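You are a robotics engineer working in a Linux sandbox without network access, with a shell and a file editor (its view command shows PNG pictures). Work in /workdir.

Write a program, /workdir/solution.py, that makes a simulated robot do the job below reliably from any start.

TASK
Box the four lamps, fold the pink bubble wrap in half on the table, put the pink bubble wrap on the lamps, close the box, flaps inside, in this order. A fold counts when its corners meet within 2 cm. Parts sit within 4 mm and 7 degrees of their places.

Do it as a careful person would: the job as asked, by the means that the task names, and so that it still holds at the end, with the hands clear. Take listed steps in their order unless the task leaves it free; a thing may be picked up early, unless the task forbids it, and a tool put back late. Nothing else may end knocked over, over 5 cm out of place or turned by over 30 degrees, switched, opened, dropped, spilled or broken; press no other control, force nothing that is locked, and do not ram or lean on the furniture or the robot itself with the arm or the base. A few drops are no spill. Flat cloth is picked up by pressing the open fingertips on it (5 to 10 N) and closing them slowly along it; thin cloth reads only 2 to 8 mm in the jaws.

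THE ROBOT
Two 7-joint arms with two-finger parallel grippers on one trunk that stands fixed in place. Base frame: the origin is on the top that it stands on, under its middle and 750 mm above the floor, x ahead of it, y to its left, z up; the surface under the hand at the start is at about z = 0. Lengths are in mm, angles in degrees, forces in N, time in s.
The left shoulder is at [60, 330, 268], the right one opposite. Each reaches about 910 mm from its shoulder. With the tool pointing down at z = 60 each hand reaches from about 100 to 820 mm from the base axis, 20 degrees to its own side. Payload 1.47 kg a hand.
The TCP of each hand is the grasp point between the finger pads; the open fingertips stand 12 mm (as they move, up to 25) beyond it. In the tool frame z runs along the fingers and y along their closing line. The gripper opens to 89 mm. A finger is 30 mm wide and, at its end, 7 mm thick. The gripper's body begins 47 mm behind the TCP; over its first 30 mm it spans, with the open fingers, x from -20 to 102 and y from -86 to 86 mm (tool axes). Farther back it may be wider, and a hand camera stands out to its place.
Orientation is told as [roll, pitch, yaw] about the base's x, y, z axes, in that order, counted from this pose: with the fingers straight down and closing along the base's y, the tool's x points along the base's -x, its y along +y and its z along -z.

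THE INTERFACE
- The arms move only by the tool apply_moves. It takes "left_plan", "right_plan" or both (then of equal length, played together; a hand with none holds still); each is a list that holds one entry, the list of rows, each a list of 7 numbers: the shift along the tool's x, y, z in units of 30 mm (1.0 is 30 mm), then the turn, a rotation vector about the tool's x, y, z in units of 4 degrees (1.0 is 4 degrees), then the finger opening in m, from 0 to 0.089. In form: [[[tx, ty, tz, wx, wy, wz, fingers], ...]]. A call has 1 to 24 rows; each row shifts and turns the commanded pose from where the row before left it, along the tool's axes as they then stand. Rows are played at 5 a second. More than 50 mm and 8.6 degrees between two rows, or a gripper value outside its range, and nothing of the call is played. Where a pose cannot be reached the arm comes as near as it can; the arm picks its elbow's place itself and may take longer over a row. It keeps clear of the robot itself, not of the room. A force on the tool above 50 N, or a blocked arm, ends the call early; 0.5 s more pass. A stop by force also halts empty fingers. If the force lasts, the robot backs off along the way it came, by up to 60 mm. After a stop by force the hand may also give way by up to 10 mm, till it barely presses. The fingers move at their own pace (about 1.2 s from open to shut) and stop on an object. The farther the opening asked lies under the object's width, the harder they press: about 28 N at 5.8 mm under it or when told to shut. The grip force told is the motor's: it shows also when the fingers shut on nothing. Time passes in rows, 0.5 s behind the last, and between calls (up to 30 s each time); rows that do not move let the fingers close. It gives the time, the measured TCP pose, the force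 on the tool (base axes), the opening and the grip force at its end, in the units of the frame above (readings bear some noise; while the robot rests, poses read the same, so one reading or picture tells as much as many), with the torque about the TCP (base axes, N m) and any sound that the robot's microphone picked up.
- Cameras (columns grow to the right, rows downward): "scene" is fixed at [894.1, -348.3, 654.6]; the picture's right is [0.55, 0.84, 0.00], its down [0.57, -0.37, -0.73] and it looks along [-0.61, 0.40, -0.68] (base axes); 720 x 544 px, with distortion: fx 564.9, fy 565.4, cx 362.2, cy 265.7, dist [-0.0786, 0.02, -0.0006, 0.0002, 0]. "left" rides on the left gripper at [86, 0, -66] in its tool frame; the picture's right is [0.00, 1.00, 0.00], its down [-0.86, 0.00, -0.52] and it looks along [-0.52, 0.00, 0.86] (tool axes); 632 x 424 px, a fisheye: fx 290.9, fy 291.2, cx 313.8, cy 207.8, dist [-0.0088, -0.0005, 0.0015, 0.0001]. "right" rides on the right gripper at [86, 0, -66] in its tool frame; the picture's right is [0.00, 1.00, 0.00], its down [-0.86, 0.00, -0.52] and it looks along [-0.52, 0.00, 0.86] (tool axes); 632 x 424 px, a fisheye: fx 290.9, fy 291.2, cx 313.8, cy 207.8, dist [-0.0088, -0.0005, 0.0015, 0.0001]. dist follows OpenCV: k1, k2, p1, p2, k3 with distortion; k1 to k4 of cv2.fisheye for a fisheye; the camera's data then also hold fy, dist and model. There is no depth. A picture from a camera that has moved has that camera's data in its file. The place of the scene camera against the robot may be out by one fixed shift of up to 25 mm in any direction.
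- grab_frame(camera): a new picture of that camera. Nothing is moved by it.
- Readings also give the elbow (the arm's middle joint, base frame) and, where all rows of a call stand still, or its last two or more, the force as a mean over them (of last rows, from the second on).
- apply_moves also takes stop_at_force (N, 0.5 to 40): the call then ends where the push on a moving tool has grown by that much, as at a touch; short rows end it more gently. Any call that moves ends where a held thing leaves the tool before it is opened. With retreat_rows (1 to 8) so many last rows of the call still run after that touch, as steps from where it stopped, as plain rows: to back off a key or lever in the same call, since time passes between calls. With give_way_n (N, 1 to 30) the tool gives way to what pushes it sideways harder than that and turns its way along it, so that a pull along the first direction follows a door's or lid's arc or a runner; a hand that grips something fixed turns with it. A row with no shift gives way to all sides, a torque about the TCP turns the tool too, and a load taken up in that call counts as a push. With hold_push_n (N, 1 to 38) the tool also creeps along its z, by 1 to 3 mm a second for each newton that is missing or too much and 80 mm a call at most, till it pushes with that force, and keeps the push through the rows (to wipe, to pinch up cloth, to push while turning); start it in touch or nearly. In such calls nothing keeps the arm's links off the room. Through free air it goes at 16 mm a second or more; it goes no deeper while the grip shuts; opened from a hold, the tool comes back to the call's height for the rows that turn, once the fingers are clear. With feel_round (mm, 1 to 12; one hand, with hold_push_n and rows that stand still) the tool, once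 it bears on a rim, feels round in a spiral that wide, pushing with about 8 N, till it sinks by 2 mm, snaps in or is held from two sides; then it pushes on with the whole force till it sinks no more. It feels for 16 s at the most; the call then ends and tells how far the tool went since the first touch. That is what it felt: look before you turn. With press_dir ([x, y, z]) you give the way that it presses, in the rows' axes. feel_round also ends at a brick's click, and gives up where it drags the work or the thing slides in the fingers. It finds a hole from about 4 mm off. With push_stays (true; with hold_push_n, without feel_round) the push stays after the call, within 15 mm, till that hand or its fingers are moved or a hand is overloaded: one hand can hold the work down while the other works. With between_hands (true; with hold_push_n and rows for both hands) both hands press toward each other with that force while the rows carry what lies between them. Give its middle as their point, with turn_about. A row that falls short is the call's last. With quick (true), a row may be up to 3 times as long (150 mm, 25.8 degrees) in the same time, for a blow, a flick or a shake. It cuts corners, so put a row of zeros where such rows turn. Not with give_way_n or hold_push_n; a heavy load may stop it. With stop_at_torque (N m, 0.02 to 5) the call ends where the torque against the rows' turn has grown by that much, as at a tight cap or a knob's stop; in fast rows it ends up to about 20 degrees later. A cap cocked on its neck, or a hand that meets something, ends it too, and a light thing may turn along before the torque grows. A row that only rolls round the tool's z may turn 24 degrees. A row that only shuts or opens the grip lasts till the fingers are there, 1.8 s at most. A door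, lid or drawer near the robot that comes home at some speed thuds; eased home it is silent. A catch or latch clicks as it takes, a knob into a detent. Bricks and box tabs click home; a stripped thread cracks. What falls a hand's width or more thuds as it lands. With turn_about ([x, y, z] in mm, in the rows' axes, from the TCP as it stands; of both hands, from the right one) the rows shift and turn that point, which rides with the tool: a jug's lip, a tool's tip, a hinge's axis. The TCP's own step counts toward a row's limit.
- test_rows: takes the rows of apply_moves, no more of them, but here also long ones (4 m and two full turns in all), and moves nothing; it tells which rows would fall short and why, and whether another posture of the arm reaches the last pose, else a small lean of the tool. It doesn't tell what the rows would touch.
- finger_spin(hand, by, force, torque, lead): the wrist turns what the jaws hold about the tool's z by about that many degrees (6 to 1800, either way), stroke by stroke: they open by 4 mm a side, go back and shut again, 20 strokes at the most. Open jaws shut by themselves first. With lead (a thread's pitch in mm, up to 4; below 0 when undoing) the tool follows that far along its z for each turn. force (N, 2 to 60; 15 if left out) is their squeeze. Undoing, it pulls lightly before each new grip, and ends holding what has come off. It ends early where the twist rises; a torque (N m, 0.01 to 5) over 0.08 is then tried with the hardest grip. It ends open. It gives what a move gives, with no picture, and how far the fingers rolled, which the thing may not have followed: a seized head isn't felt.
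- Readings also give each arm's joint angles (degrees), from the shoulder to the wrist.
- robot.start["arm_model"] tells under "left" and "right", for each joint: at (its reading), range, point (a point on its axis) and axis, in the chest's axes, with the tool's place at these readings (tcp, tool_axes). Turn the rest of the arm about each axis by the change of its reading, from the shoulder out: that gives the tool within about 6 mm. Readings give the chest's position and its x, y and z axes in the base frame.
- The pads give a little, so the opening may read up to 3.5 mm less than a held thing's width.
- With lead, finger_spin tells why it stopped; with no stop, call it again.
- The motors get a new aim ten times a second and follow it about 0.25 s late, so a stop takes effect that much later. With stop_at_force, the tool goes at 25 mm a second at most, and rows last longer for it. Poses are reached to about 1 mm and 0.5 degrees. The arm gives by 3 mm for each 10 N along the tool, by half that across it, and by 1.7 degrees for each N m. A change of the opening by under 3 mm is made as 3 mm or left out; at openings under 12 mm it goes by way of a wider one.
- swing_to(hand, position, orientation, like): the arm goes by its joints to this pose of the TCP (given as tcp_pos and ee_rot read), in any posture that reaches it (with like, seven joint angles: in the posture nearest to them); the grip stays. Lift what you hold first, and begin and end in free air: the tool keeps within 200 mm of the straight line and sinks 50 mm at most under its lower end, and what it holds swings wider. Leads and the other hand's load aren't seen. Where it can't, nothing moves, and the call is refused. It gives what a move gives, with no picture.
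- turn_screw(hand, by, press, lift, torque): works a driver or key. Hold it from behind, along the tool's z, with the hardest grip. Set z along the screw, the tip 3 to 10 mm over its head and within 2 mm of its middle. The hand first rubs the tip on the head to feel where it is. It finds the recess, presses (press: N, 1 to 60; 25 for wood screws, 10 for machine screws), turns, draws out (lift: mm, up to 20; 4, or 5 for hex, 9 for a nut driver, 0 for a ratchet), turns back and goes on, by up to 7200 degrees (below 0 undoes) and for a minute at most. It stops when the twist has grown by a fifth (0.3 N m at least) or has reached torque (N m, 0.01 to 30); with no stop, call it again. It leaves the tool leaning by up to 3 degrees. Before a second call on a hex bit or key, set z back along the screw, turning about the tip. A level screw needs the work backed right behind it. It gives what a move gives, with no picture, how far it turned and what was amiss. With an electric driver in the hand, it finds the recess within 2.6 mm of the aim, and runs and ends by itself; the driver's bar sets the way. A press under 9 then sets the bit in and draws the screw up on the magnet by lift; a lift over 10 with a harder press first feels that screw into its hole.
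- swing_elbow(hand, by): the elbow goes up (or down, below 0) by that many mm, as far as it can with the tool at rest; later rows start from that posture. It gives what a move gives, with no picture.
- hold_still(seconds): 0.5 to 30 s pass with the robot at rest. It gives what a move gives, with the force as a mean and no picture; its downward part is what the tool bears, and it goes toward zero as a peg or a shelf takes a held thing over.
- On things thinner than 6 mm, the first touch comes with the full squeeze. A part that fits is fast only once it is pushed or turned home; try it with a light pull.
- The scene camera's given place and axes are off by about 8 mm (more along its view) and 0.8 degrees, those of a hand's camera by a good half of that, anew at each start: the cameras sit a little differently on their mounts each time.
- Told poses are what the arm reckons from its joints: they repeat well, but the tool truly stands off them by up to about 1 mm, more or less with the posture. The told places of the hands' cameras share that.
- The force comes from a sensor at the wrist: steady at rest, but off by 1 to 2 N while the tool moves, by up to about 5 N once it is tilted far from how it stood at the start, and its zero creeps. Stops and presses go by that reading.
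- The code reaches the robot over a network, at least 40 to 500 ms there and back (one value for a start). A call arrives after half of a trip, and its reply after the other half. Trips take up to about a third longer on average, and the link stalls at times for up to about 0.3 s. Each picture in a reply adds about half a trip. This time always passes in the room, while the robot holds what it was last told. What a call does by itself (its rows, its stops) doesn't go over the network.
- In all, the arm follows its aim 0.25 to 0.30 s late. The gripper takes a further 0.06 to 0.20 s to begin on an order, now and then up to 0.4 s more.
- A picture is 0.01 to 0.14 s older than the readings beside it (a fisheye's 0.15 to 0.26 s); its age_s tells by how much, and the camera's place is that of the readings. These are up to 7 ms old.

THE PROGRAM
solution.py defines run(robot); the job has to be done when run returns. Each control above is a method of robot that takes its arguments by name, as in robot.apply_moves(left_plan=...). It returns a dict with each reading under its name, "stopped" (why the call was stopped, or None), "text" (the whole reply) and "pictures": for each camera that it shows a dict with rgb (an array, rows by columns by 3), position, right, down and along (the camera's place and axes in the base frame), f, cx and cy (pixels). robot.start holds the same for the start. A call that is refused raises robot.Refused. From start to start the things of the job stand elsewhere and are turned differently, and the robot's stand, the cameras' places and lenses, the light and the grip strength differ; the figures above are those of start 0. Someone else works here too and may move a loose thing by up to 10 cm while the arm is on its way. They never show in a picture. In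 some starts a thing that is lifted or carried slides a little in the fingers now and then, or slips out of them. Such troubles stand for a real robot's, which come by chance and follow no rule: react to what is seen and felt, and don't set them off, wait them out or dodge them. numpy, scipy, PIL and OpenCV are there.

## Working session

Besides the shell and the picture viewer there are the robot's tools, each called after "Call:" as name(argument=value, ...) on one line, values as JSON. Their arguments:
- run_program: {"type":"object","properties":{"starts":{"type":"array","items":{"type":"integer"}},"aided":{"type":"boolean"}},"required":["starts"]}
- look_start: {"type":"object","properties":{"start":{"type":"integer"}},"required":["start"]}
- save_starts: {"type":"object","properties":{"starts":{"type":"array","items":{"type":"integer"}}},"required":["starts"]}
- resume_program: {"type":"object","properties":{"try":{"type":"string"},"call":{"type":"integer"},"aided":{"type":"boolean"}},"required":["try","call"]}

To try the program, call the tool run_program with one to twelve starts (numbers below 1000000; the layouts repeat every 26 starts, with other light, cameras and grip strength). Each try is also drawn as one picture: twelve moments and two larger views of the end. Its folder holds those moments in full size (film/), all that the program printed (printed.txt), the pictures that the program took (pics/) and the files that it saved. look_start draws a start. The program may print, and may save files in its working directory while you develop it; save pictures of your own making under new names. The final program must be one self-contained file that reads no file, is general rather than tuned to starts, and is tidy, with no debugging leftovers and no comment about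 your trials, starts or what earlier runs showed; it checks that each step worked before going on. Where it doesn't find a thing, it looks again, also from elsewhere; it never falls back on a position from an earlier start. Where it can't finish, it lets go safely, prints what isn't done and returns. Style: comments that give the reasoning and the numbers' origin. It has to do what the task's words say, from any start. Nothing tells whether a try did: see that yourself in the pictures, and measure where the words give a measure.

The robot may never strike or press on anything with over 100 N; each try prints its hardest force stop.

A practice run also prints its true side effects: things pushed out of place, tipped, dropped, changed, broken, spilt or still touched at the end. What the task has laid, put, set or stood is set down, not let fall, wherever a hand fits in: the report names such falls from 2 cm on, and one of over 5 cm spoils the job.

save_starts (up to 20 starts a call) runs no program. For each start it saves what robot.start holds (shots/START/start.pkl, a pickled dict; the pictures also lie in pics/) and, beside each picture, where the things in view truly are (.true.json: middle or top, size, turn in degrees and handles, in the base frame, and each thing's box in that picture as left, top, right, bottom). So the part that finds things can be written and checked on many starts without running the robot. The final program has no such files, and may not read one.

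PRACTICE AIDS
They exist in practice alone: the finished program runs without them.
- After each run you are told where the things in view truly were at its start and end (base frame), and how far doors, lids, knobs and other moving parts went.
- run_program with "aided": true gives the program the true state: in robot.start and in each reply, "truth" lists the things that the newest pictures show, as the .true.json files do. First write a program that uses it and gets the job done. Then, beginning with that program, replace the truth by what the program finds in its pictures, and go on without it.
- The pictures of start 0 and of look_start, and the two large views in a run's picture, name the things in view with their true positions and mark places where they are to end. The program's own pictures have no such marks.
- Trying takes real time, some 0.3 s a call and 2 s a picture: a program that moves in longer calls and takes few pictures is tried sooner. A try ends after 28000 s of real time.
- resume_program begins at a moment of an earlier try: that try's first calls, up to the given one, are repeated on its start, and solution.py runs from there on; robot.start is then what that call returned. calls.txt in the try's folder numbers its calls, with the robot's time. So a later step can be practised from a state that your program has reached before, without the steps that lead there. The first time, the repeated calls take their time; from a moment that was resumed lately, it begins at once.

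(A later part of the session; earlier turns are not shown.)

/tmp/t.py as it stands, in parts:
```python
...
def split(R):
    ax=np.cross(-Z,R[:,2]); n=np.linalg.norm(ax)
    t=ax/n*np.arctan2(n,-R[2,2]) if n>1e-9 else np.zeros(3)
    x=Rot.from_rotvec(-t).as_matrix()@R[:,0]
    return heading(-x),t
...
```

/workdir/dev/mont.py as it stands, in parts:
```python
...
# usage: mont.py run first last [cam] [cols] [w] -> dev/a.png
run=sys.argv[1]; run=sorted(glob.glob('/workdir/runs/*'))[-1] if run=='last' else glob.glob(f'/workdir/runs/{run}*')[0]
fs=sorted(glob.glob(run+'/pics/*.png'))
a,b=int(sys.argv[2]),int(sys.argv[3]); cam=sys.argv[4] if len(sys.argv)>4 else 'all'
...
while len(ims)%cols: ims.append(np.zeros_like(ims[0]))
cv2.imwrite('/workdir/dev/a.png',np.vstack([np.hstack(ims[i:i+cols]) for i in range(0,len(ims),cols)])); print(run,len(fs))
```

Call:
run_program(starts=[4,38,20,6,2,27], aided=true)

```text
start 4: the program ran to its end; ended at 440 s after 217 calls; force stops 0; side effects: none; picture: runs/041_start4/film.png
truly, at the start (base frame, mm): mailer box middle [282.0, -86.0, 30.0], turned -22.0 degrees; long wrapped lamp middle [284.0, 358.0, 21.0], turned -83.0 degrees; short wrapped lamp middle [318.0, 277.0, 21.0], turned -91.0 degrees; long wrapped lamp middle [310.0, 210.0, 21.0], turned -88.0 degrees; long wrapped lamp middle [323.0, 114.0, 21.0], turned -65.0 degrees; pink bubble wrap middle [540.0, 215.0, 2.0], its own corners [[458.0, 370.0, 2.0], [458.0, 60.0, 3.0], [623.0, 60.0, 2.0], [623.0, 370.0, 2.0]], 100% lying open; table top [350.0, 150.0, 0.0], turned -90.0 degrees; lamps top [282.0, -86.0, 45.0], turned -22.0 degrees; mailer box lid middle [349.0, 81.0, 60.0], turned to 180.9 degrees (shut 0.0, open 180.0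); mailer box right flap middle [407.0, -133.0, 76.0], turned to 152.1 degrees (shut 0.0, open 180.0); mailer box tuck flap middle [383.0, 168.0, 74.0], turned to 68.0 degrees (shut 90.0, open 0.0); marker pen middle [460.0, 570.0, 9.0], turned -70.0 degrees; white weighing tray middle [295.0, 458.0, 13.0], turned -90.0 degrees; green pass sticker middle [350.0, 558.0, 1.0], turned -70.0 degrees; packing card middle [580.0, 620.0, 1.0], turned -2.0 degrees; green pass sticker middle [300.0, 555.0, 1.0], turned -80.0 degrees
truly, at the end (base frame, mm): mailer box middle [403.0, 6.0, 30.0], turned -2.0 degrees; long wrapped lamp middle [331.0, 11.0, 24.0], turned 0.0 degrees; short wrapped lamp middle [384.0, 5.0, 24.0], turned -4.0 degrees; long wrapped lamp middle [430.0, 3.0, 24.0], turned -5.0 degrees; long wrapped lamp middle [475.0, 4.0, 24.0], turned 1.0 degrees; pink bubble wrap middle [405.0, 12.0, 49.0], its own corners [[314.0, -47.0, 46.0], [329.0, -65.0, 48.0], [494.0, -55.0, 46.0], [478.0, -66.0, 41.0]], 51% lying open; table top [350.0, 150.0, 0.0], turned -90.0 degrees; lamps top [403.0, 6.0, 45.0], turned -2.0 degrees; mailer box right flap middle [466.0, 7.0, 59.0], turned to 1.1 degrees (shut 0.0, open 180.0); mailer box lid middle [403.0, 8.0, 65.0], turned to 2.0 degrees (shut 0.0, open 180.0); mailer box left flap middle [340.0, 11.0, 59.0], turned to 1.1 degrees (shut 0.0, open 180.0); white weighing tray middle [295.0, 458.0, 13.0], turned -90.0 degrees; green pass sticker middle [300.0, 555.0, 1.0], turned -80.0 degrees; green pass sticker middle [350.0, 558.0, 1.0], turned -70.0 degrees; sticker sheet middle [300.0, 555.0, 0.0], turned -86.0 degrees; green pass sticker middle [250.0, 551.0, 1.0], turned -90.0 degrees
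truly, parts that move: mailer box lid turns from 0 (shut) to 180 (open) degrees: 180.9 at the start, 0.1 to 195 on the way, 2 at the end; mailer box right flap turns from 0 (shut) to 180 (open) degrees: 152.1 at the start, -0 to 152.5 on the way, 1.1 at the end; mailer box tuck flap turns from 90 (shut) to 0 (open) degrees: 68 at the start, 0 to 95 on the way, 89 at the end; mailer box left flap turns from 0 (shut) to 180 (open) degrees: 180.1 at the start, -0 to 180.8 on the way, 1.1 at the end; parcel scale tare button slides from 0 (shut) to 2 (open) mm: -0 at the start, -0 to -0 on the way, -0 at the end; print key slides from 0 (shut) to 3 (open) mm: -0 at the start, -0 to -0 on the way, -0 at the end
158 r z5; 170 l z4; spread z38 w76; 171 r z4; spread z56 w37; 134 l z21; 
 box [ 500. -113.] -91 [('170', -73, 2, 24, 2, 0), ('134', -19, -2, 24, -1, 0), ('171', 27, -3, 24, -2, 0), ('158', 72, 0, 24, 3, 0)]
TABLE top45 z 2 8 12 2 yaw3 d (-9, -18) (-8, -18) gaps 21 23
INBOX top86 z 45 47 46 40 yaw-4 d (12, -7) (11, 17) gaps 15 22
   own (-87, -60) (-75, -68) (90, -56) (77, -73) outline (83, 65) (-82, 63) (-87, -60) (77, -73)
PIN top74 z 45 56 51 43 yaw-4 d (16, -15) (14, 10) gaps 25 19
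FLAPS top69 z 45 52 48 42 yaw-5 d (16, -16) (14, 11) gaps 24 20
HELD top55 z 45 48 46 41 yaw-5 d (16, -15) (13, 12) gaps 23 19
lid35 BOX 401 7 -1 le-0.0 li41.7 ri-0.0 tu78.9
bent BOX 403 4 -2 le1.6 li12.5 ri1.6 tu22.1
later BOX 403 6 -2 le1.1 li2.0 ri1.1 tu89.0
END top57 z 46 48 46 41 yaw-6 d (16, -16) (14, 12) gaps 24 20

start 38: the program ran to its end; ended at 488 s after 216 calls; force stops 0; side effects: none; picture: runs/041_start38/film.png
truly, at the start (base frame, mm): mailer box middle [466.0, -271.0, 30.0], turned 76.0 degrees; long wrapped lamp middle [325.0, 148.0, 21.0], turned -92.0 degrees; short wrapped lamp middle [341.0, 75.0, 21.0], turned -95.0 degrees; long wrapped lamp middle [318.0, 11.0, 21.0], turned -89.0 degrees; long wrapped lamp middle [225.0, -91.0, 21.0], turned -67.0 degrees; pink bubble wrap middle [540.0, 15.0, 2.0], its own corners [[458.0, 170.0, 2.0], [457.0, -140.0, 3.0], [622.0, -140.0, 2.0], [623.0, 170.0, 2.0]], 100% lying open; table top [350.0, -50.0, 0.0], turned -90.0 degrees; lamps top [466.0, -271.0, 45.0], turned 76.0 degrees; mailer box right flap middle [497.0, -142.0, 76.0], turned to 152.1 degrees (shut 0.0, open 180.0); mailer box lid middle [292.0, -226.0, 60.0], turned to 180.9 degrees (shut 0.0, open 180.0); mailer box left flap middle [430.0, -403.0, 58.0], turned to 180.1 degrees (shut 0.0, open 180.0); mailer box tuck flap middle [201.0, -204.0, 74.0], turned to 68.0 degrees (shut 90.0, open 0.0); white weighing tray middle [295.0, 258.0, 13.0], turned -90.0 degrees; green pass sticker middle [350.0, 358.0, 1.0], turned -70.0 degrees; green pass sticker middle [300.0, 355.0, 1.0], turned -80.0 degrees; sticker sheet middle [300.0, 355.0, 0.0], turned -86.0 degrees
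truly, at the end (base frame, mm): mailer box middle [401.0, -166.0, 30.0], turned 0.0 degrees; long wrapped lamp middle [329.0, -164.0, 24.0], turned 2.0 degrees; short wrapped lamp middle [381.0, -167.0, 24.0], turned -1.0 degrees; long wrapped lamp middle [429.0, -165.0, 24.0], turned -2.0 degrees; long wrapped lamp middle [472.0, -166.0, 24.0], turned 3.0 degrees; pink bubble wrap middle [604.0, 28.0, 3.0], its own corners [[507.0, 148.0, 2.0], [536.0, -121.0, 3.0], [699.0, -96.0, 2.0], [669.0, 179.0, 2.0]], 93% lying open; table top [350.0, -50.0, 0.0], turned -90.0 degrees; lamps top [401.0, -166.0, 45.0], turned 0.0 degrees; mailer box right flap middle [464.0, -164.0, 59.0], turned to 1.0 degrees (shut 0.0, open 180.0); mailer box lid middle [401.0, -164.0, 62.0], turned to 0.2 degrees (shut 0.0, open 180.0); mailer box tuck flap middle [401.0, -253.0, 46.0], turned to 87.3 degrees (shut 90.0, open 0.0); mailer box left flap middle [338.0, -164.0, 59.0], turned to 1.0 degrees (shut 0.0, open 180.0); parcel scale tare button middle [238.0, 491.0, 19.0], slid to -0.0 (shut 0.0, open 2.0); parcel scale middle [345.0, 565.0, 9.0], turned -90.0 degrees; green pass sticker middle [350.0, 358.0, 1.0], turned -70.0 degrees; green pass sticker middle [300.0, 355.0, 1.0], turned -80.0 degrees
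truly, parts that move: mailer box right flap turns from 0 (shut) to 180 (open) degrees: 152.1 at the start, -0 to 152.5 on the way, 1 at the end; mailer box lid turns from 0 (shut) to 180 (open) degrees: 180.9 at the start, 0.2 to 184.1 on the way, 0.2 at the end; mailer box left flap turns from 0 (shut) to 180 (open) degrees: 180.1 at the start, -0 to 180.8 on the way, 1 at the end; mailer box tuck flap turns from 90 (shut) to 0 (open) degrees: 68 at the start, 19.1 to 87.3 on the way, 87.3 at the end; parcel scale tare button slides from 0 (shut) to 2 (open) mm: -0 at the start, -0 to -0 on the way, -0 at the end
158 r z4; 170 r z4; spread z38 w76; 171 r z5; spread z56 w37; 134 r z21; 
 box [ 500. -309.] -90 [('170', -72, 2, 24, 2, 0), ('134', -20, -1, 24, -1, 0), ('171', 28, 2, 24, -2, 0), ('158', 72, 1, 24, 2, 0)]
TABLE top46 z 2 7 7 2 yaw-3 d (-5, 3) (-6, 17) gaps 8 19
INBOX top14 z 2 3 2 2 yaw10 d (-22, -269) (-22, -275) gaps 271 277
   own (106, 318) (135, 49) (298, 74) (268, 349) outline (298, 74) (268, 349) (106, 318) (135, 49)
PIN top14 z 2 3 2 2 yaw10 d (-22, -269) (-22, -275) gaps 271 277
FLAPS top14 z 2 3 2 2 yaw10 d (-22, -269) (-22, -275) gaps 271 277
HELD top14 z 2 3 2 2 yaw10 d (-22, -269) (-22, -275) gaps 271 277
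lid35 BOX 401 -168 0 le-0.0 li35.3 ri-0.0 tu67.8
bent BOX 401 -168 0 le1.6 li12.4 ri1.6 tu21.2
later BOX 401 -166 0 le1.0 li0.2 ri1.0 tu87.3
END top14 z 2 3 2 2 yaw10 d (-22, -269) (-22, -275) gaps 271 277

start 20: the program crashed; ended at 193 s after 117 calls; force stops 0; side effects: none; picture: runs/041_start20/film.png
truly, at the start (base frame, mm): mailer box middle [243.0, -55.0, 30.0], turned -100.0 degrees; long wrapped lamp middle [299.0, 357.0, 21.0], turned -93.0 degrees; short wrapped lamp middle [244.0, 281.0, 21.0], turned -97.0 degrees; long wrapped lamp middle [304.0, 208.0, 21.0], turned -91.0 degrees; long wrapped lamp middle [299.0, 113.0, 21.0], turned -85.0 degrees; pink bubble wrap middle [490.0, 215.0, 2.0], its own corners [[408.0, 370.0, 2.0], [408.0, 60.0, 3.0], [573.0, 60.0, 2.0], [573.0, 370.0, 2.0]], 100% lying open; table top [300.0, 150.0, 0.0], turned -90.0 degrees; lamps top [243.0, -55.0, 45.0], turned -100.0 degrees; mailer box left flap middle [269.0, 80.0, 58.0], turned to 180.1 degrees (shut 0.0, open 180.0); mailer box lid middle [421.0, -85.0, 60.0], turned to 180.9 degrees (shut 0.0, open 180.0); mailer box tuck flap middle [513.0, -101.0, 74.0], turned to 68.0 degrees (shut 90.0, open 0.0); marker pen middle [410.0, 570.0, 9.0], turned -70.0 degrees; green pass sticker middle [300.0, 558.0, 1.0], turned -70.0 degrees; white weighing tray middle [245.0, 458.0, 13.0], turned -90.0 degrees; green pass sticker middle [250.0, 555.0, 1.0], turned -80.0 degrees; sticker sheet middle [250.0, 555.0, 0.0], turned -86.0 degrees
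truly, at the end (base frame, mm): mailer box middle [501.0, -116.0, 30.0], turned -91.0 degrees; long wrapped lamp middle [504.0, -44.0, 24.0], turned -89.0 degrees; short wrapped lamp middle [499.0, -98.0, 24.0], turned -93.0 degrees; long wrapped lamp middle [498.0, -142.0, 24.0], turned -96.0 degrees; long wrapped lamp middle [498.0, -187.0, 24.0], turned -88.0 degrees; pink bubble wrap middle [490.0, 215.0, 2.0], its own corners [[408.0, 370.0, 2.0], [408.0, 60.0, 3.0], [573.0, 60.0, 2.0], [573.0, 370.0, 2.0]], 100% lying open; table top [300.0, 150.0, 0.0], turned -90.0 degrees; lamps top [501.0, -116.0, 45.0], turned -91.0 degrees; mailer box left flap middle [506.0, 21.0, 58.0], turned to 180.4 degrees (shut 0.0, open 180.0); mailer box right flap middle [501.0, -249.0, 76.0], turned to 152.3 degrees (shut 0.0, open 180.0); mailer box lid middle [680.0, -120.0, 57.0], turned to 182.9 degrees (shut 0.0, open 180.0); blue bin middle [349.0, -432.0, 65.0], turned -96.0 degrees; mailer box tuck flap middle [774.0, -121.0, 67.0], turned to 67.9 degrees (shut 90.0, open 0.0); large bubble wrap sheet middle [361.0, -434.0, 24.0], its own corners [[235.0, -323.0, 43.0], [206.0, -514.0, 37.0], [499.0, -544.0, 39.0], [509.0, -352.0, 39.0]], 89% lying open; small bubble wrap sheet middle [367.0, -434.0, 15.0], its own corners [[231.0, -335.0, 15.0], [215.0, -506.0, 15.0], [503.0, -534.0, 14.0], [520.0, -362.0, 15.0]], 100% lying open; small bubble wrap sheet middle [357.0, -432.0, 10.0], its own corners [[222.0, -331.0, 10.0], [204.0, -502.0, 10.0], [492.0, -533.0, 10.0], [510.0, -362.0, 10.0]], 100% lying open
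truly, parts that move: mailer box left flap turns from 0 (shut) to 180 (open) degrees: 180.1 at the start, 180.1 to 180.4 on the way, 180.4 at the end; mailer box lid turns from 0 (shut) to 180 (open) degrees: 180.9 at the start, 180.9 to 182.9 on the way, 182.9 at the end; mailer box tuck flap turns from 90 (shut) to 0 (open) degrees: 68 at the start, 67.9 to 68 on the way, 67.9 at the end; mailer box right flap turns from 0 (shut) to 180 (open) degrees: 152.1 at the start, 152.1 to 152.3 on the way, 152.3 at the end; parcel scale tare button slides from 0 (shut) to 2 (open) mm: -0 at the start, -0 to -0 on the way, -0 at the end
158 r z4; 170 l z4; spread z38 w76; 171 r z4; spread z57 w37; 134 l z25; SHORT left t=192.4 pos [502.4 -94.9 121.7] err [  1.1   1.3 -78.3] rot [0.0, 0.2, 179.4] F [0.1 0.5 0.4] w 46.8 gf 0.1 q [175 -76 -88  83 -77  92  78]
Traceback (most recent call last):
  File "solution.py", line 416, in run
    lamps(b,{894:3,1025:-3,796:5,413:-5}.get(key(robot),0)); lampst(b); park(b,['right'])
    ~~~~~^^^^^^^^^^^^^^^^^^^^^^^^^^^^^^^^^^^^^^^^^^^^^^^^^^
  File "solution.py", line 340, in lamps
    h=lamp(b,'lamp134',-20,8); boxview(b,h,'four'); print()
                               ~~~~~~~^^^^^^^^^^^^
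  File "solution.py", line 321, in boxview
    c,u,v=b.boxframe(); view(b,h,tag,c+Z*50,300,heading(c-BASE[h])+az,0)
                        ~~~~^^^^^^^^^^^^^^^^^^^^^^^^^^^^^^^^^^^^^^^^^^^^
  File "solution.py", line 298, in view
    p,R=viewpose(target,dist,az,tilt); up(b,h,min(200,p[2]))
                                       ~~^^^^^^^^^^^^^^^^^^^
  File "solution.py", line 293, in up
    if b.p[h][2]<z-1: b.go(h,([*b.p[h][:2],z],))
                      ~~~~^^^^^^^^^^^^^^^^^^^^^^
  File "solution.py", line 84, in go
    return s.play({h:s.poses(h,way,step,turn)},**kw)
           ~~~~~~^^^^^^^^^^^^^^^^^^^^^^^^^^^^^^^^^^^
  File "solution.py", line 75, in play
    if e>30 and not rep['stopped'] and 'hold_push_n' not in kw: s.st(h,'SHORT'); raise RuntimeError('short')
                                                                                 ^^^^^^^^^^^^^^^^^^^^^^^^^^^
RuntimeError: short

start 6: the program crashed; ended at 378 s after 181 calls; force stops 0; side effects: pink wrap is still touched; picture: runs/041_start6/film.png
truly, at the start (base frame, mm): mailer box middle [287.0, -130.0, 30.0], turned -87.0 degrees; long wrapped lamp middle [317.0, 308.0, 21.0], turned -89.0 degrees; short wrapped lamp middle [278.0, 231.0, 21.0], turned -91.0 degrees; long wrapped lamp middle [316.0, 160.0, 21.0], turned -85.0 degrees; long wrapped lamp middle [346.0, 66.0, 21.0], turned -69.0 degrees; pink bubble wrap middle [540.0, 165.0, 2.0], its own corners [[458.0, 320.0, 2.0], [458.0, 10.0, 3.0], [622.0, 10.0, 2.0], [622.0, 320.0, 2.0]], 100% lying open; table top [350.0, 100.0, 0.0], turned -90.0 degrees; lamps top [287.0, -130.0, 45.0], turned -87.0 degrees; mailer box lid middle [467.0, -121.0, 60.0], turned to 180.9 degrees (shut 0.0, open 180.0);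 mailer box tuck flap middle [560.0, -116.0, 74.0], turned to 68.0 degrees (shut 90.0, open 0.0); mailer box left flap middle [283.0, 7.0, 58.0], turned to 180.1 degrees (shut 0.0, open 180.0); white weighing tray middle [295.0, 408.0, 13.0], turned -90.0 degrees; mailer box right flap middle [296.0, -262.0, 76.0], turned to 152.1 degrees (shut 0.0, open 180.0); green pass sticker middle [350.0, 509.0, 1.0], turned -70.0 degrees; green pass sticker middle [300.0, 505.0, 1.0], turned -80.0 degrees; sticker sheet middle [300.0, 505.0, 0.0], turned -86.0 degrees
truly, at the end (base frame, mm): mailer box middle [401.0, -20.0, 30.0], turned 0.0 degrees; long wrapped lamp middle [329.0, -21.0, 24.0], turned 2.0 degrees; short wrapped lamp middle [381.0, -22.0, 24.0], turned -6.0 degrees; long wrapped lamp middle [429.0, -17.0, 24.0], turned -1.0 degrees; long wrapped lamp middle [473.0, -20.0, 24.0], turned 3.0 degrees; pink bubble wrap middle [396.0, -16.0, 52.0], its own corners [[312.0, -78.0, 45.0], [308.0, -81.0, 53.0], [473.0, -86.0, 50.0], [476.0, -94.0, 44.0]], 48% lying open; table top [350.0, 100.0, 0.0], turned -90.0 degrees; lamps top [401.0, -20.0, 45.0], turned 0.0 degrees; mailer box right flap middle [470.0, -17.0, 79.0], turned to 33.0 degrees (shut 0.0, open 180.0); mailer box lid middle [401.0, 160.0, 56.0], turned to 183.7 degrees (shut 0.0, open 180.0); mailer box left flap middle [264.0, -17.0, 58.0], turned to 180.9 degrees (shut 0.0, open 180.0); mailer box tuck flap middle [400.0, 254.0, 65.0], turned to 67.9 degrees (shut 90.0, open 0.0); blue bin middle [400.0, -482.0, 65.0], turned -96.0 degrees; small bubble wrap sheet middle [407.0, -482.0, 10.0], its own corners [[272.0, -381.0, 10.0], [254.0, -552.0, 10.0], [542.0, -583.0, 10.0], [560.0, -412.0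, 10.0]], 100% lying open; large bubble wrap sheet middle [411.0, -484.0, 24.0], its own corners [[285.0, -373.0, 43.0], [256.0, -564.0, 37.0], [549.0, -594.0, 39.0], [559.0, -402.0, 39.0]], 89% lying open; white weighing tray middle [295.0, 408.0, 13.0], turned -90.0 degrees
truly, parts that move: mailer box lid turns from 0 (shut) to 180 (open) degrees: 180.9 at the start, 180.9 to 183.7 on the way, 183.7 at the end; mailer box tuck flap turns from 90 (shut) to 0 (open) degrees: 68 at the start, 67.9 to 68 on the way, 67.9 at the end; mailer box left flap turns from 0 (shut) to 180 (open) degrees: 180.1 at the start, 180.1 to 180.9 on the way, 180.9 at the end; mailer box right flap turns from 0 (shut) to 180 (open) degrees: 152.1 at the start, 2 to 152.5 on the way, 33 at the end; parcel scale tare button slides from 0 (shut) to 2 (open) mm: -0 at the start, -0 to -0 on the way, -0 at the end
158 r z4; 170 l z4; spread z38 w76; 171 r z4; spread z55 w37; 134 r z20; 
 box [ 500. -162.] -90 [('170', -72, -2, 24, 2, 0), ('134', -19, -2, 24, -5, 0), ('171', 28, 2, 24, -1, 0), ('158', 72, 0, 24, 3, 0)]
TABLE top44 z 2 2 7 2 yaw-1 d (-1, -12) (-1, -2) gaps 12 6
INBOX top86 z 45 50 49 42 yaw-5 d (2, 1) (1, 22) gaps 6 23
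   own (-88, -62) (-85, -61) (80, -56) (76, -78) outline (86, 55) (-84, 61) (-88, -62) (76, -78)
PIN top77 z 45 51 51 44 yaw-5 d (1, -5) (0, 11) gaps 9 13
SHORT right t=377.6 pos [ 250.9 -159.8  111.1] err [-0.1  0.8 70.5] rot [0.0, -40.1, 89.9] F [-0.2 -0.6 -0.2] w 0.0 gf 18.3 q [ 55 -73 -82 181 -50  42 128]
Traceback (most recent call last):
  File "solution.py", line 420, in run
    pin(b); flap(b,1,True); flap(b,-1,False); wst(b,'FLAPS')
                            ~~~~^^^^^^^^^^^^
  File "solution.py", line 390, in flap
    b.go(h,(at(150,-125,170),R,0),(at(150,-125,22),))
    ~~~~^^^^^^^^^^^^^^^^^^^^^^^^^^^^^^^^^^^^^^^^^^^^^
  File "solution.py", line 84, in go
    return s.play({h:s.poses(h,way,step,turn)},**kw)
           ~~~~~~^^^^^^^^^^^^^^^^^^^^^^^^^^^^^^^^^^^
  File "solution.py", line 75, in play
    if e>30 and not rep['stopped'] and 'hold_push_n' not in kw: s.st(h,'SHORT'); raise RuntimeError('short')
                                                                                 ^^^^^^^^^^^^^^^^^^^^^^^^^^^
RuntimeError: short

start 2: the program ran to its end; ended at 457 s after 215 calls; force stops 0; side effects: none; picture: runs/041_start2/film.png
truly, at the start (base frame, mm): mailer box middle [512.0, -207.0, 30.0], turned -43.0 degrees; long wrapped lamp middle [342.0, 256.0, 21.0], turned -93.0 degrees; short wrapped lamp middle [299.0, 182.0, 21.0], turned -95.0 degrees; long wrapped lamp middle [258.0, 113.0, 21.0], turned -86.0 degrees; long wrapped lamp middle [370.0, 35.0, 21.0], turned -82.0 degrees; pink bubble wrap middle [540.0, 115.0, 2.0], its own corners [[458.0, 270.0, 2.0], [458.0, -40.0, 3.0], [622.0, -40.0, 2.0], [623.0, 270.0, 2.0]], 100% lying open; table top [350.0, 50.0, 0.0], turned -90.0 degrees; lamps top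 [512.0, -207.0, 45.0], turned -43.0 degrees; mailer box left flap middle [414.0, -112.0, 58.0], turned to 180.1 degrees (shut 0.0, open 180.0); white weighing tray middle [295.0, 358.0, 13.0], turned -90.0 degrees; marker pen middle [460.0, 470.0, 9.0], turned -70.0 degrees; green pass sticker middle [350.0, 458.0, 1.0], turned -70.0 degrees; mailer box lid middle [635.0, -76.0, 60.0], turned to 180.9 degrees (shut 0.0, open 180.0); green pass sticker middle [300.0, 455.0, 1.0], turned -80.0 degrees; sticker sheet middle [300.0, 455.0, 0.0], turned -86.0 degrees; green pass sticker middle [250.0, 451.0, 1.0], turned -90.0 degrees
truly, at the end (base frame, mm): mailer box middle [404.0, -89.0, 30.0], turned -2.0 degrees; long wrapped lamp middle [331.0, -86.0, 24.0], turned 0.0 degrees; short wrapped lamp middle [385.0, -92.0, 24.0], turned -4.0 degrees; long wrapped lamp middle [431.0, -89.0, 24.0], turned -2.0 degrees; long wrapped lamp middle [475.0, -92.0, 24.0], turned 1.0 degrees; pink bubble wrap middle [408.0, -88.0, 49.0], its own corners [[330.0, -153.0, 43.0], [329.0, -165.0, 47.0], [492.0, -143.0, 48.0], [494.0, -161.0, 41.0]], 50% lying open; table top [350.0, 50.0, 0.0], turned -90.0 degrees; lamps top [404.0, -89.0, 45.0], turned -2.0 degrees; mailer box right flap middle [466.0, -89.0, 59.0], turned to 1.1 degrees (shut 0.0, open 180.0); mailer box lid middle [404.0, -87.0, 64.0], turned to 1.8 degrees (shut 0.0, open 180.0); mailer box tuck flap middle [400.0, -176.0, 51.0], turned to 88.8 degrees (shut 90.0, open 0.0); mailer box left flap middle [341.0, -85.0, 59.0], turned to 1.1 degrees (shut 0.0, open 180.0); green pass sticker middle [350.0, 458.0, 1.0], turned -70.0 degrees; green pass sticker middle [300.0, 455.0, 1.0], turned -80.0 degrees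; sticker sheet middle [300.0, 455.0, 0.0], turned -86.0 degrees; green pass sticker middle [250.0, 451.0, 1.0], turned -90.0 degrees
truly, parts that move: mailer box left flap turns from 0 (shut) to 180 (open) degrees: 180.1 at the start, -0 to 180.8 on the way, 1.1 at the end; mailer box lid turns from 0 (shut) to 180 (open) degrees: 180.9 at the start, 0.1 to 195 on the way, 1.8 at the end; mailer box right flap turns from 0 (shut) to 180 (open) degrees: 152.1 at the start, -0 to 152.5 on the way, 1.1 at the end; mailer box tuck flap turns from 90 (shut) to 0 (open) degrees: 68 at the start, 0.1 to 95 on the way, 88.8 at the end; parcel scale tare button slides from 0 (shut) to 2 (open) mm: -0 at the start, -0 to -0 on the way, -0 at the end
158 r z4; 170 r z5; spread z38 w76; 171 r z5; spread z55 w37; 134 r z21; 
 box [ 499. -213.] -90 [('170', -72, 1, 24, 2, 0), ('134', -18, -3, 24, -2, 0), ('171', 28, 2, 24, 0, 0), ('158', 72, 0, 24, 3, 0)]
TABLE top45 z 2 2 5 2 yaw-1 d (-9, -12) (-9, -5) gaps 16 12
INBOX top85 z 40 44 47 42 yaw2 d (-14, 0) (-15, 3) gaps 16 17
   own (-71, -72) (-86, -72) (78, -61) (94, -64) outline (94, -64) (86, 59) (-91, 49) (-86, -72)
PIN top77 z 42 53 51 43 yaw2 d (-18, -3) (-19, -3) gaps 21 21
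FLAPS top73 z 43 46 48 41 yaw-1 d (0, -10) (-1, 15) gaps 11 17
HELD top57 z 43 47 48 41 yaw-1 d (0, -11) (-3, 15) gaps 12 18
lid35 BOX 402 -85 -1 le-0.0 li40.1 ri-0.0 tu78.6
bent BOX 404 -90 -2 le1.6 li12.5 ri1.6 tu22.2
later BOX 404 -89 -2 le1.1 li1.8 ri1.1 tu88.8
END top57 z 43 47 48 41 yaw-2 d (0, -12) (-2, 17) gaps 13 19

start 27: the program ran to its end; ended at 437 s after 215 calls; force stops 0; side effects: none; picture: runs/041_start27/film.png
truly, at the start (base frame, mm): mailer box middle [389.0, -263.0, 30.0], turned -8.0 degrees; long wrapped lamp middle [263.0, 154.0, 21.0], turned -87.0 degrees; short wrapped lamp middle [336.0, 76.0, 21.0], turned -94.0 degrees; long wrapped lamp middle [262.0, 11.0, 21.0], turned -88.0 degrees; long wrapped lamp middle [237.0, -84.0, 21.0], turned -83.0 degrees; pink bubble wrap middle [540.0, 15.0, 2.0], its own corners [[458.0, 170.0, 2.0], [457.0, -140.0, 3.0], [622.0, -140.0, 2.0], [623.0, 170.0, 2.0]], 100% lying open; lamps top [389.0, -263.0, 45.0], turned -8.0 degrees; mailer box tuck flap middle [428.0, 8.0, 74.0], turned to 68.0 degrees (shut 90.0, open 0.0); mailer box right flap middle [521.0, -279.0, 76.0], turned to 152.1 degrees (shut 0.0, open 180.0); mailer box lid middle [415.0, -85.0, 60.0], turned to 180.9 degrees (shut 0.0, open 180.0); mailer box left flap middle [254.0, -241.0, 58.0], turned to 180.1 degrees (shut 0.0, open 180.0); white weighing tray middle [295.0, 258.0, 13.0], turned -90.0 degrees; green pass sticker middle [350.0, 358.0, 1.0], turned -70.0 degrees; green pass sticker middle [300.0, 355.0, 1.0], turned -80.0 degrees; sticker sheet middle [300.0, 355.0, 0.0], turned -86.0 degrees; marker pen middle [460.0, 370.0, 9.0], turned -70.0 degrees
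truly, at the end (base frame, mm): mailer box middle [403.0, -196.0, 30.0], turned -2.0 degrees; long wrapped lamp middle [330.0, -194.0, 24.0], turned 0.0 degrees; short wrapped lamp middle [384.0, -198.0, 24.0], turned -3.0 degrees; long wrapped lamp middle [430.0, -197.0, 24.0], turned -3.0 degrees; long wrapped lamp middle [474.0, -198.0, 24.0], turned 1.0 degrees; pink bubble wrap middle [406.0, -199.0, 49.0], its own corners [[326.0, -261.0, 43.0], [324.0, -272.0, 47.0], [488.0, -256.0, 46.0], [490.0, -274.0, 40.0]], 49% lying open; table top [350.0, -50.0, 0.0], turned -90.0 degrees; lamps top [403.0, -196.0, 45.0], turned -2.0 degrees; mailer box right flap middle [465.0, -196.0, 59.0], turned to 1.1 degrees (shut 0.0, open 180.0); mailer box lid middle [403.0, -194.0, 66.0], turned to 2.6 degrees (shut 0.0, open 180.0); mailer box left flap middle [340.0, -192.0, 59.0], turned to 1.1 degrees (shut 0.0, open 180.0); parcel scale tare button middle [238.0, 491.0, 19.0], slid to -0.0 (shut 0.0, open 2.0); parcel scale middle [345.0, 565.0, 9.0], turned -90.0 degrees; green pass sticker middle [350.0, 358.0, 1.0], turned -70.0 degrees; green pass sticker middle [300.0, 355.0, 1.0], turned -80.0 degrees; sticker sheet middle [300.0, 355.0, 0.0], turned -86.0 degrees
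truly, parts that move: mailer box tuck flap turns from 90 (shut) to 0 (open) degrees: 68 at the start, 19.1 to 95 on the way, 89.5 at the end; mailer box right flap turns from 0 (shut) to 180 (open) degrees: 152.1 at the start, -0 to 152.4 on the way, 1.1 at the end; mailer box lid turns from 0 (shut) to 180 (open) degrees: 180.9 at the start, 0.3 to 194.9 on the way, 2.6 at the end; mailer box left flap turns from 0 (shut) to 180 (open) degrees: 180.1 at the start, -0 to 180.7 on the way, 1.1 at the end; parcel scale tare button slides from 0 (shut) to 2 (open) mm: -0 at the start, -0 to -0 on the way, -0 at the end; print key slides from 0 (shut) to 3 (open) mm: -0 at the start, -0 to -0 on the way, -0 at the end
158 r z4; 170 r z5; spread z38 w75; 171 r z4; spread z56 w37; 134 r z21; 
 box [ 499. -311.] -90 [('170', -72, 0, 24, 2, 0), ('134', -19, -2, 24, -2, 0), ('171', 27, 1, 24, -2, 0), ('158', 71, 1, 24, 2, 0)]
TABLE top45 z 2 2 5 2 yaw0 d (-8, -12) (-8, -6) gaps 15 11
INBOX top85 z 39 43 47 42 yaw3 d (-13, -1) (-12, 5) gaps 14 15
   own (-69, -77) (-82, -79) (82, -62) (95, -67) outline (95, -67) (86, 54) (-91, 42) (-82, -79)
PIN top77 z 40 53 53 41 yaw3 d (-14, -6) (-15, -2) gaps 20 19
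FLAPS top73 z 43 46 48 40 yaw-3 d (1, -12) (-1, 16) gaps 13 19
HELD top56 z 43 47 46 40 yaw-3 d (0, -10) (-4, 16) gaps 11 18
lid35 BOX 402 -189 -1 le-0.0 li40.9 ri-0.0 tu78.7
bent BOX 403 -197 -2 le1.6 li12.1 ri1.6 tu27.2
later BOX 403 -196 -2 le1.1 li2.6 ri1.1 tu89.5
END top58 z 43 47 46 40 yaw-4 d (-1, -11) (-3, 17) gaps 12 19
```

```bash
cd /workdir/dev; cat > logs.py <<'EOF'
import pickle,glob,json,os,cv2,numpy as np
def load(run):
    d=glob.glob(f'/workdir/runs/{run}')[0]
    L=pickle.load(open(d+'/log.pkl','rb')); fs=sorted(glob.glob(d+'/pics/*.png'),key=lambda f:int(os.path.basename(f).split('_')[0]))
    fs=[f for f in fs if not os.path.basename(f).startswith('000_')]
    assert len(fs)>=len(L),(len(fs),len(L))
    for e,f in zip(L,fs):
        assert e['cam'] in os.path.basename(f),(e['cam'],f)
        e['file']=f; e['pic']=json.load(open(f[:-4]+'.json')); e['pic']['rgb']=cv2.imread(f)[:,:,::-1].copy()
    return L
def mont(ims,cols=3,w=632,out='a.png',gamma=0.75):
    o=[]
    for im,t in ims:
        im=(255*(im/255.)**gamma).astype(np.uint8); h=int(w*im.shape[0]/im.shape[1]); im=cv2.resize(im,(w,h),interpolation=cv2.INTER_AREA if w<im.shape[1] else cv2.INTER_CUBIC)
        im=np.ascontiguousarray(im[:,:,::-1]); cv2.putText(im,t,(4,16),0,0.5,(0,255,255),1); o.append(im)
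    H=max(i.shape[0] for i in o); o=[np.pad(i,((0,H-i.shape[0]),(0,0),(0,0))) for i in o]
    while len(o)%cols: o.append(np.zeros_like(o[0]))
    cv2.imwrite('/workdir/dev/'+out,np.vstack([np.hstack(o[i:i+cols]) for i in range(0,len(o),cols)]))
if __name__=='__main__':
    import sys
    ims=[]
    for r in sys.argv[1].split(','):
        for e in load(r):
            if e['tag'] in sys.argv[2].split(','): ims.append((e['pic']['rgb'],r[-8:]+' '+e['tag']+' '+e['cam']))
    mont(ims,int(sys.argv[3]),int(sys.argv[4]))
EOF
python3 logs.py 041_start2,041_start38,041_start4 foldtop,foldfront,inbox,flaps 4 480
```

```text
(no output)
```

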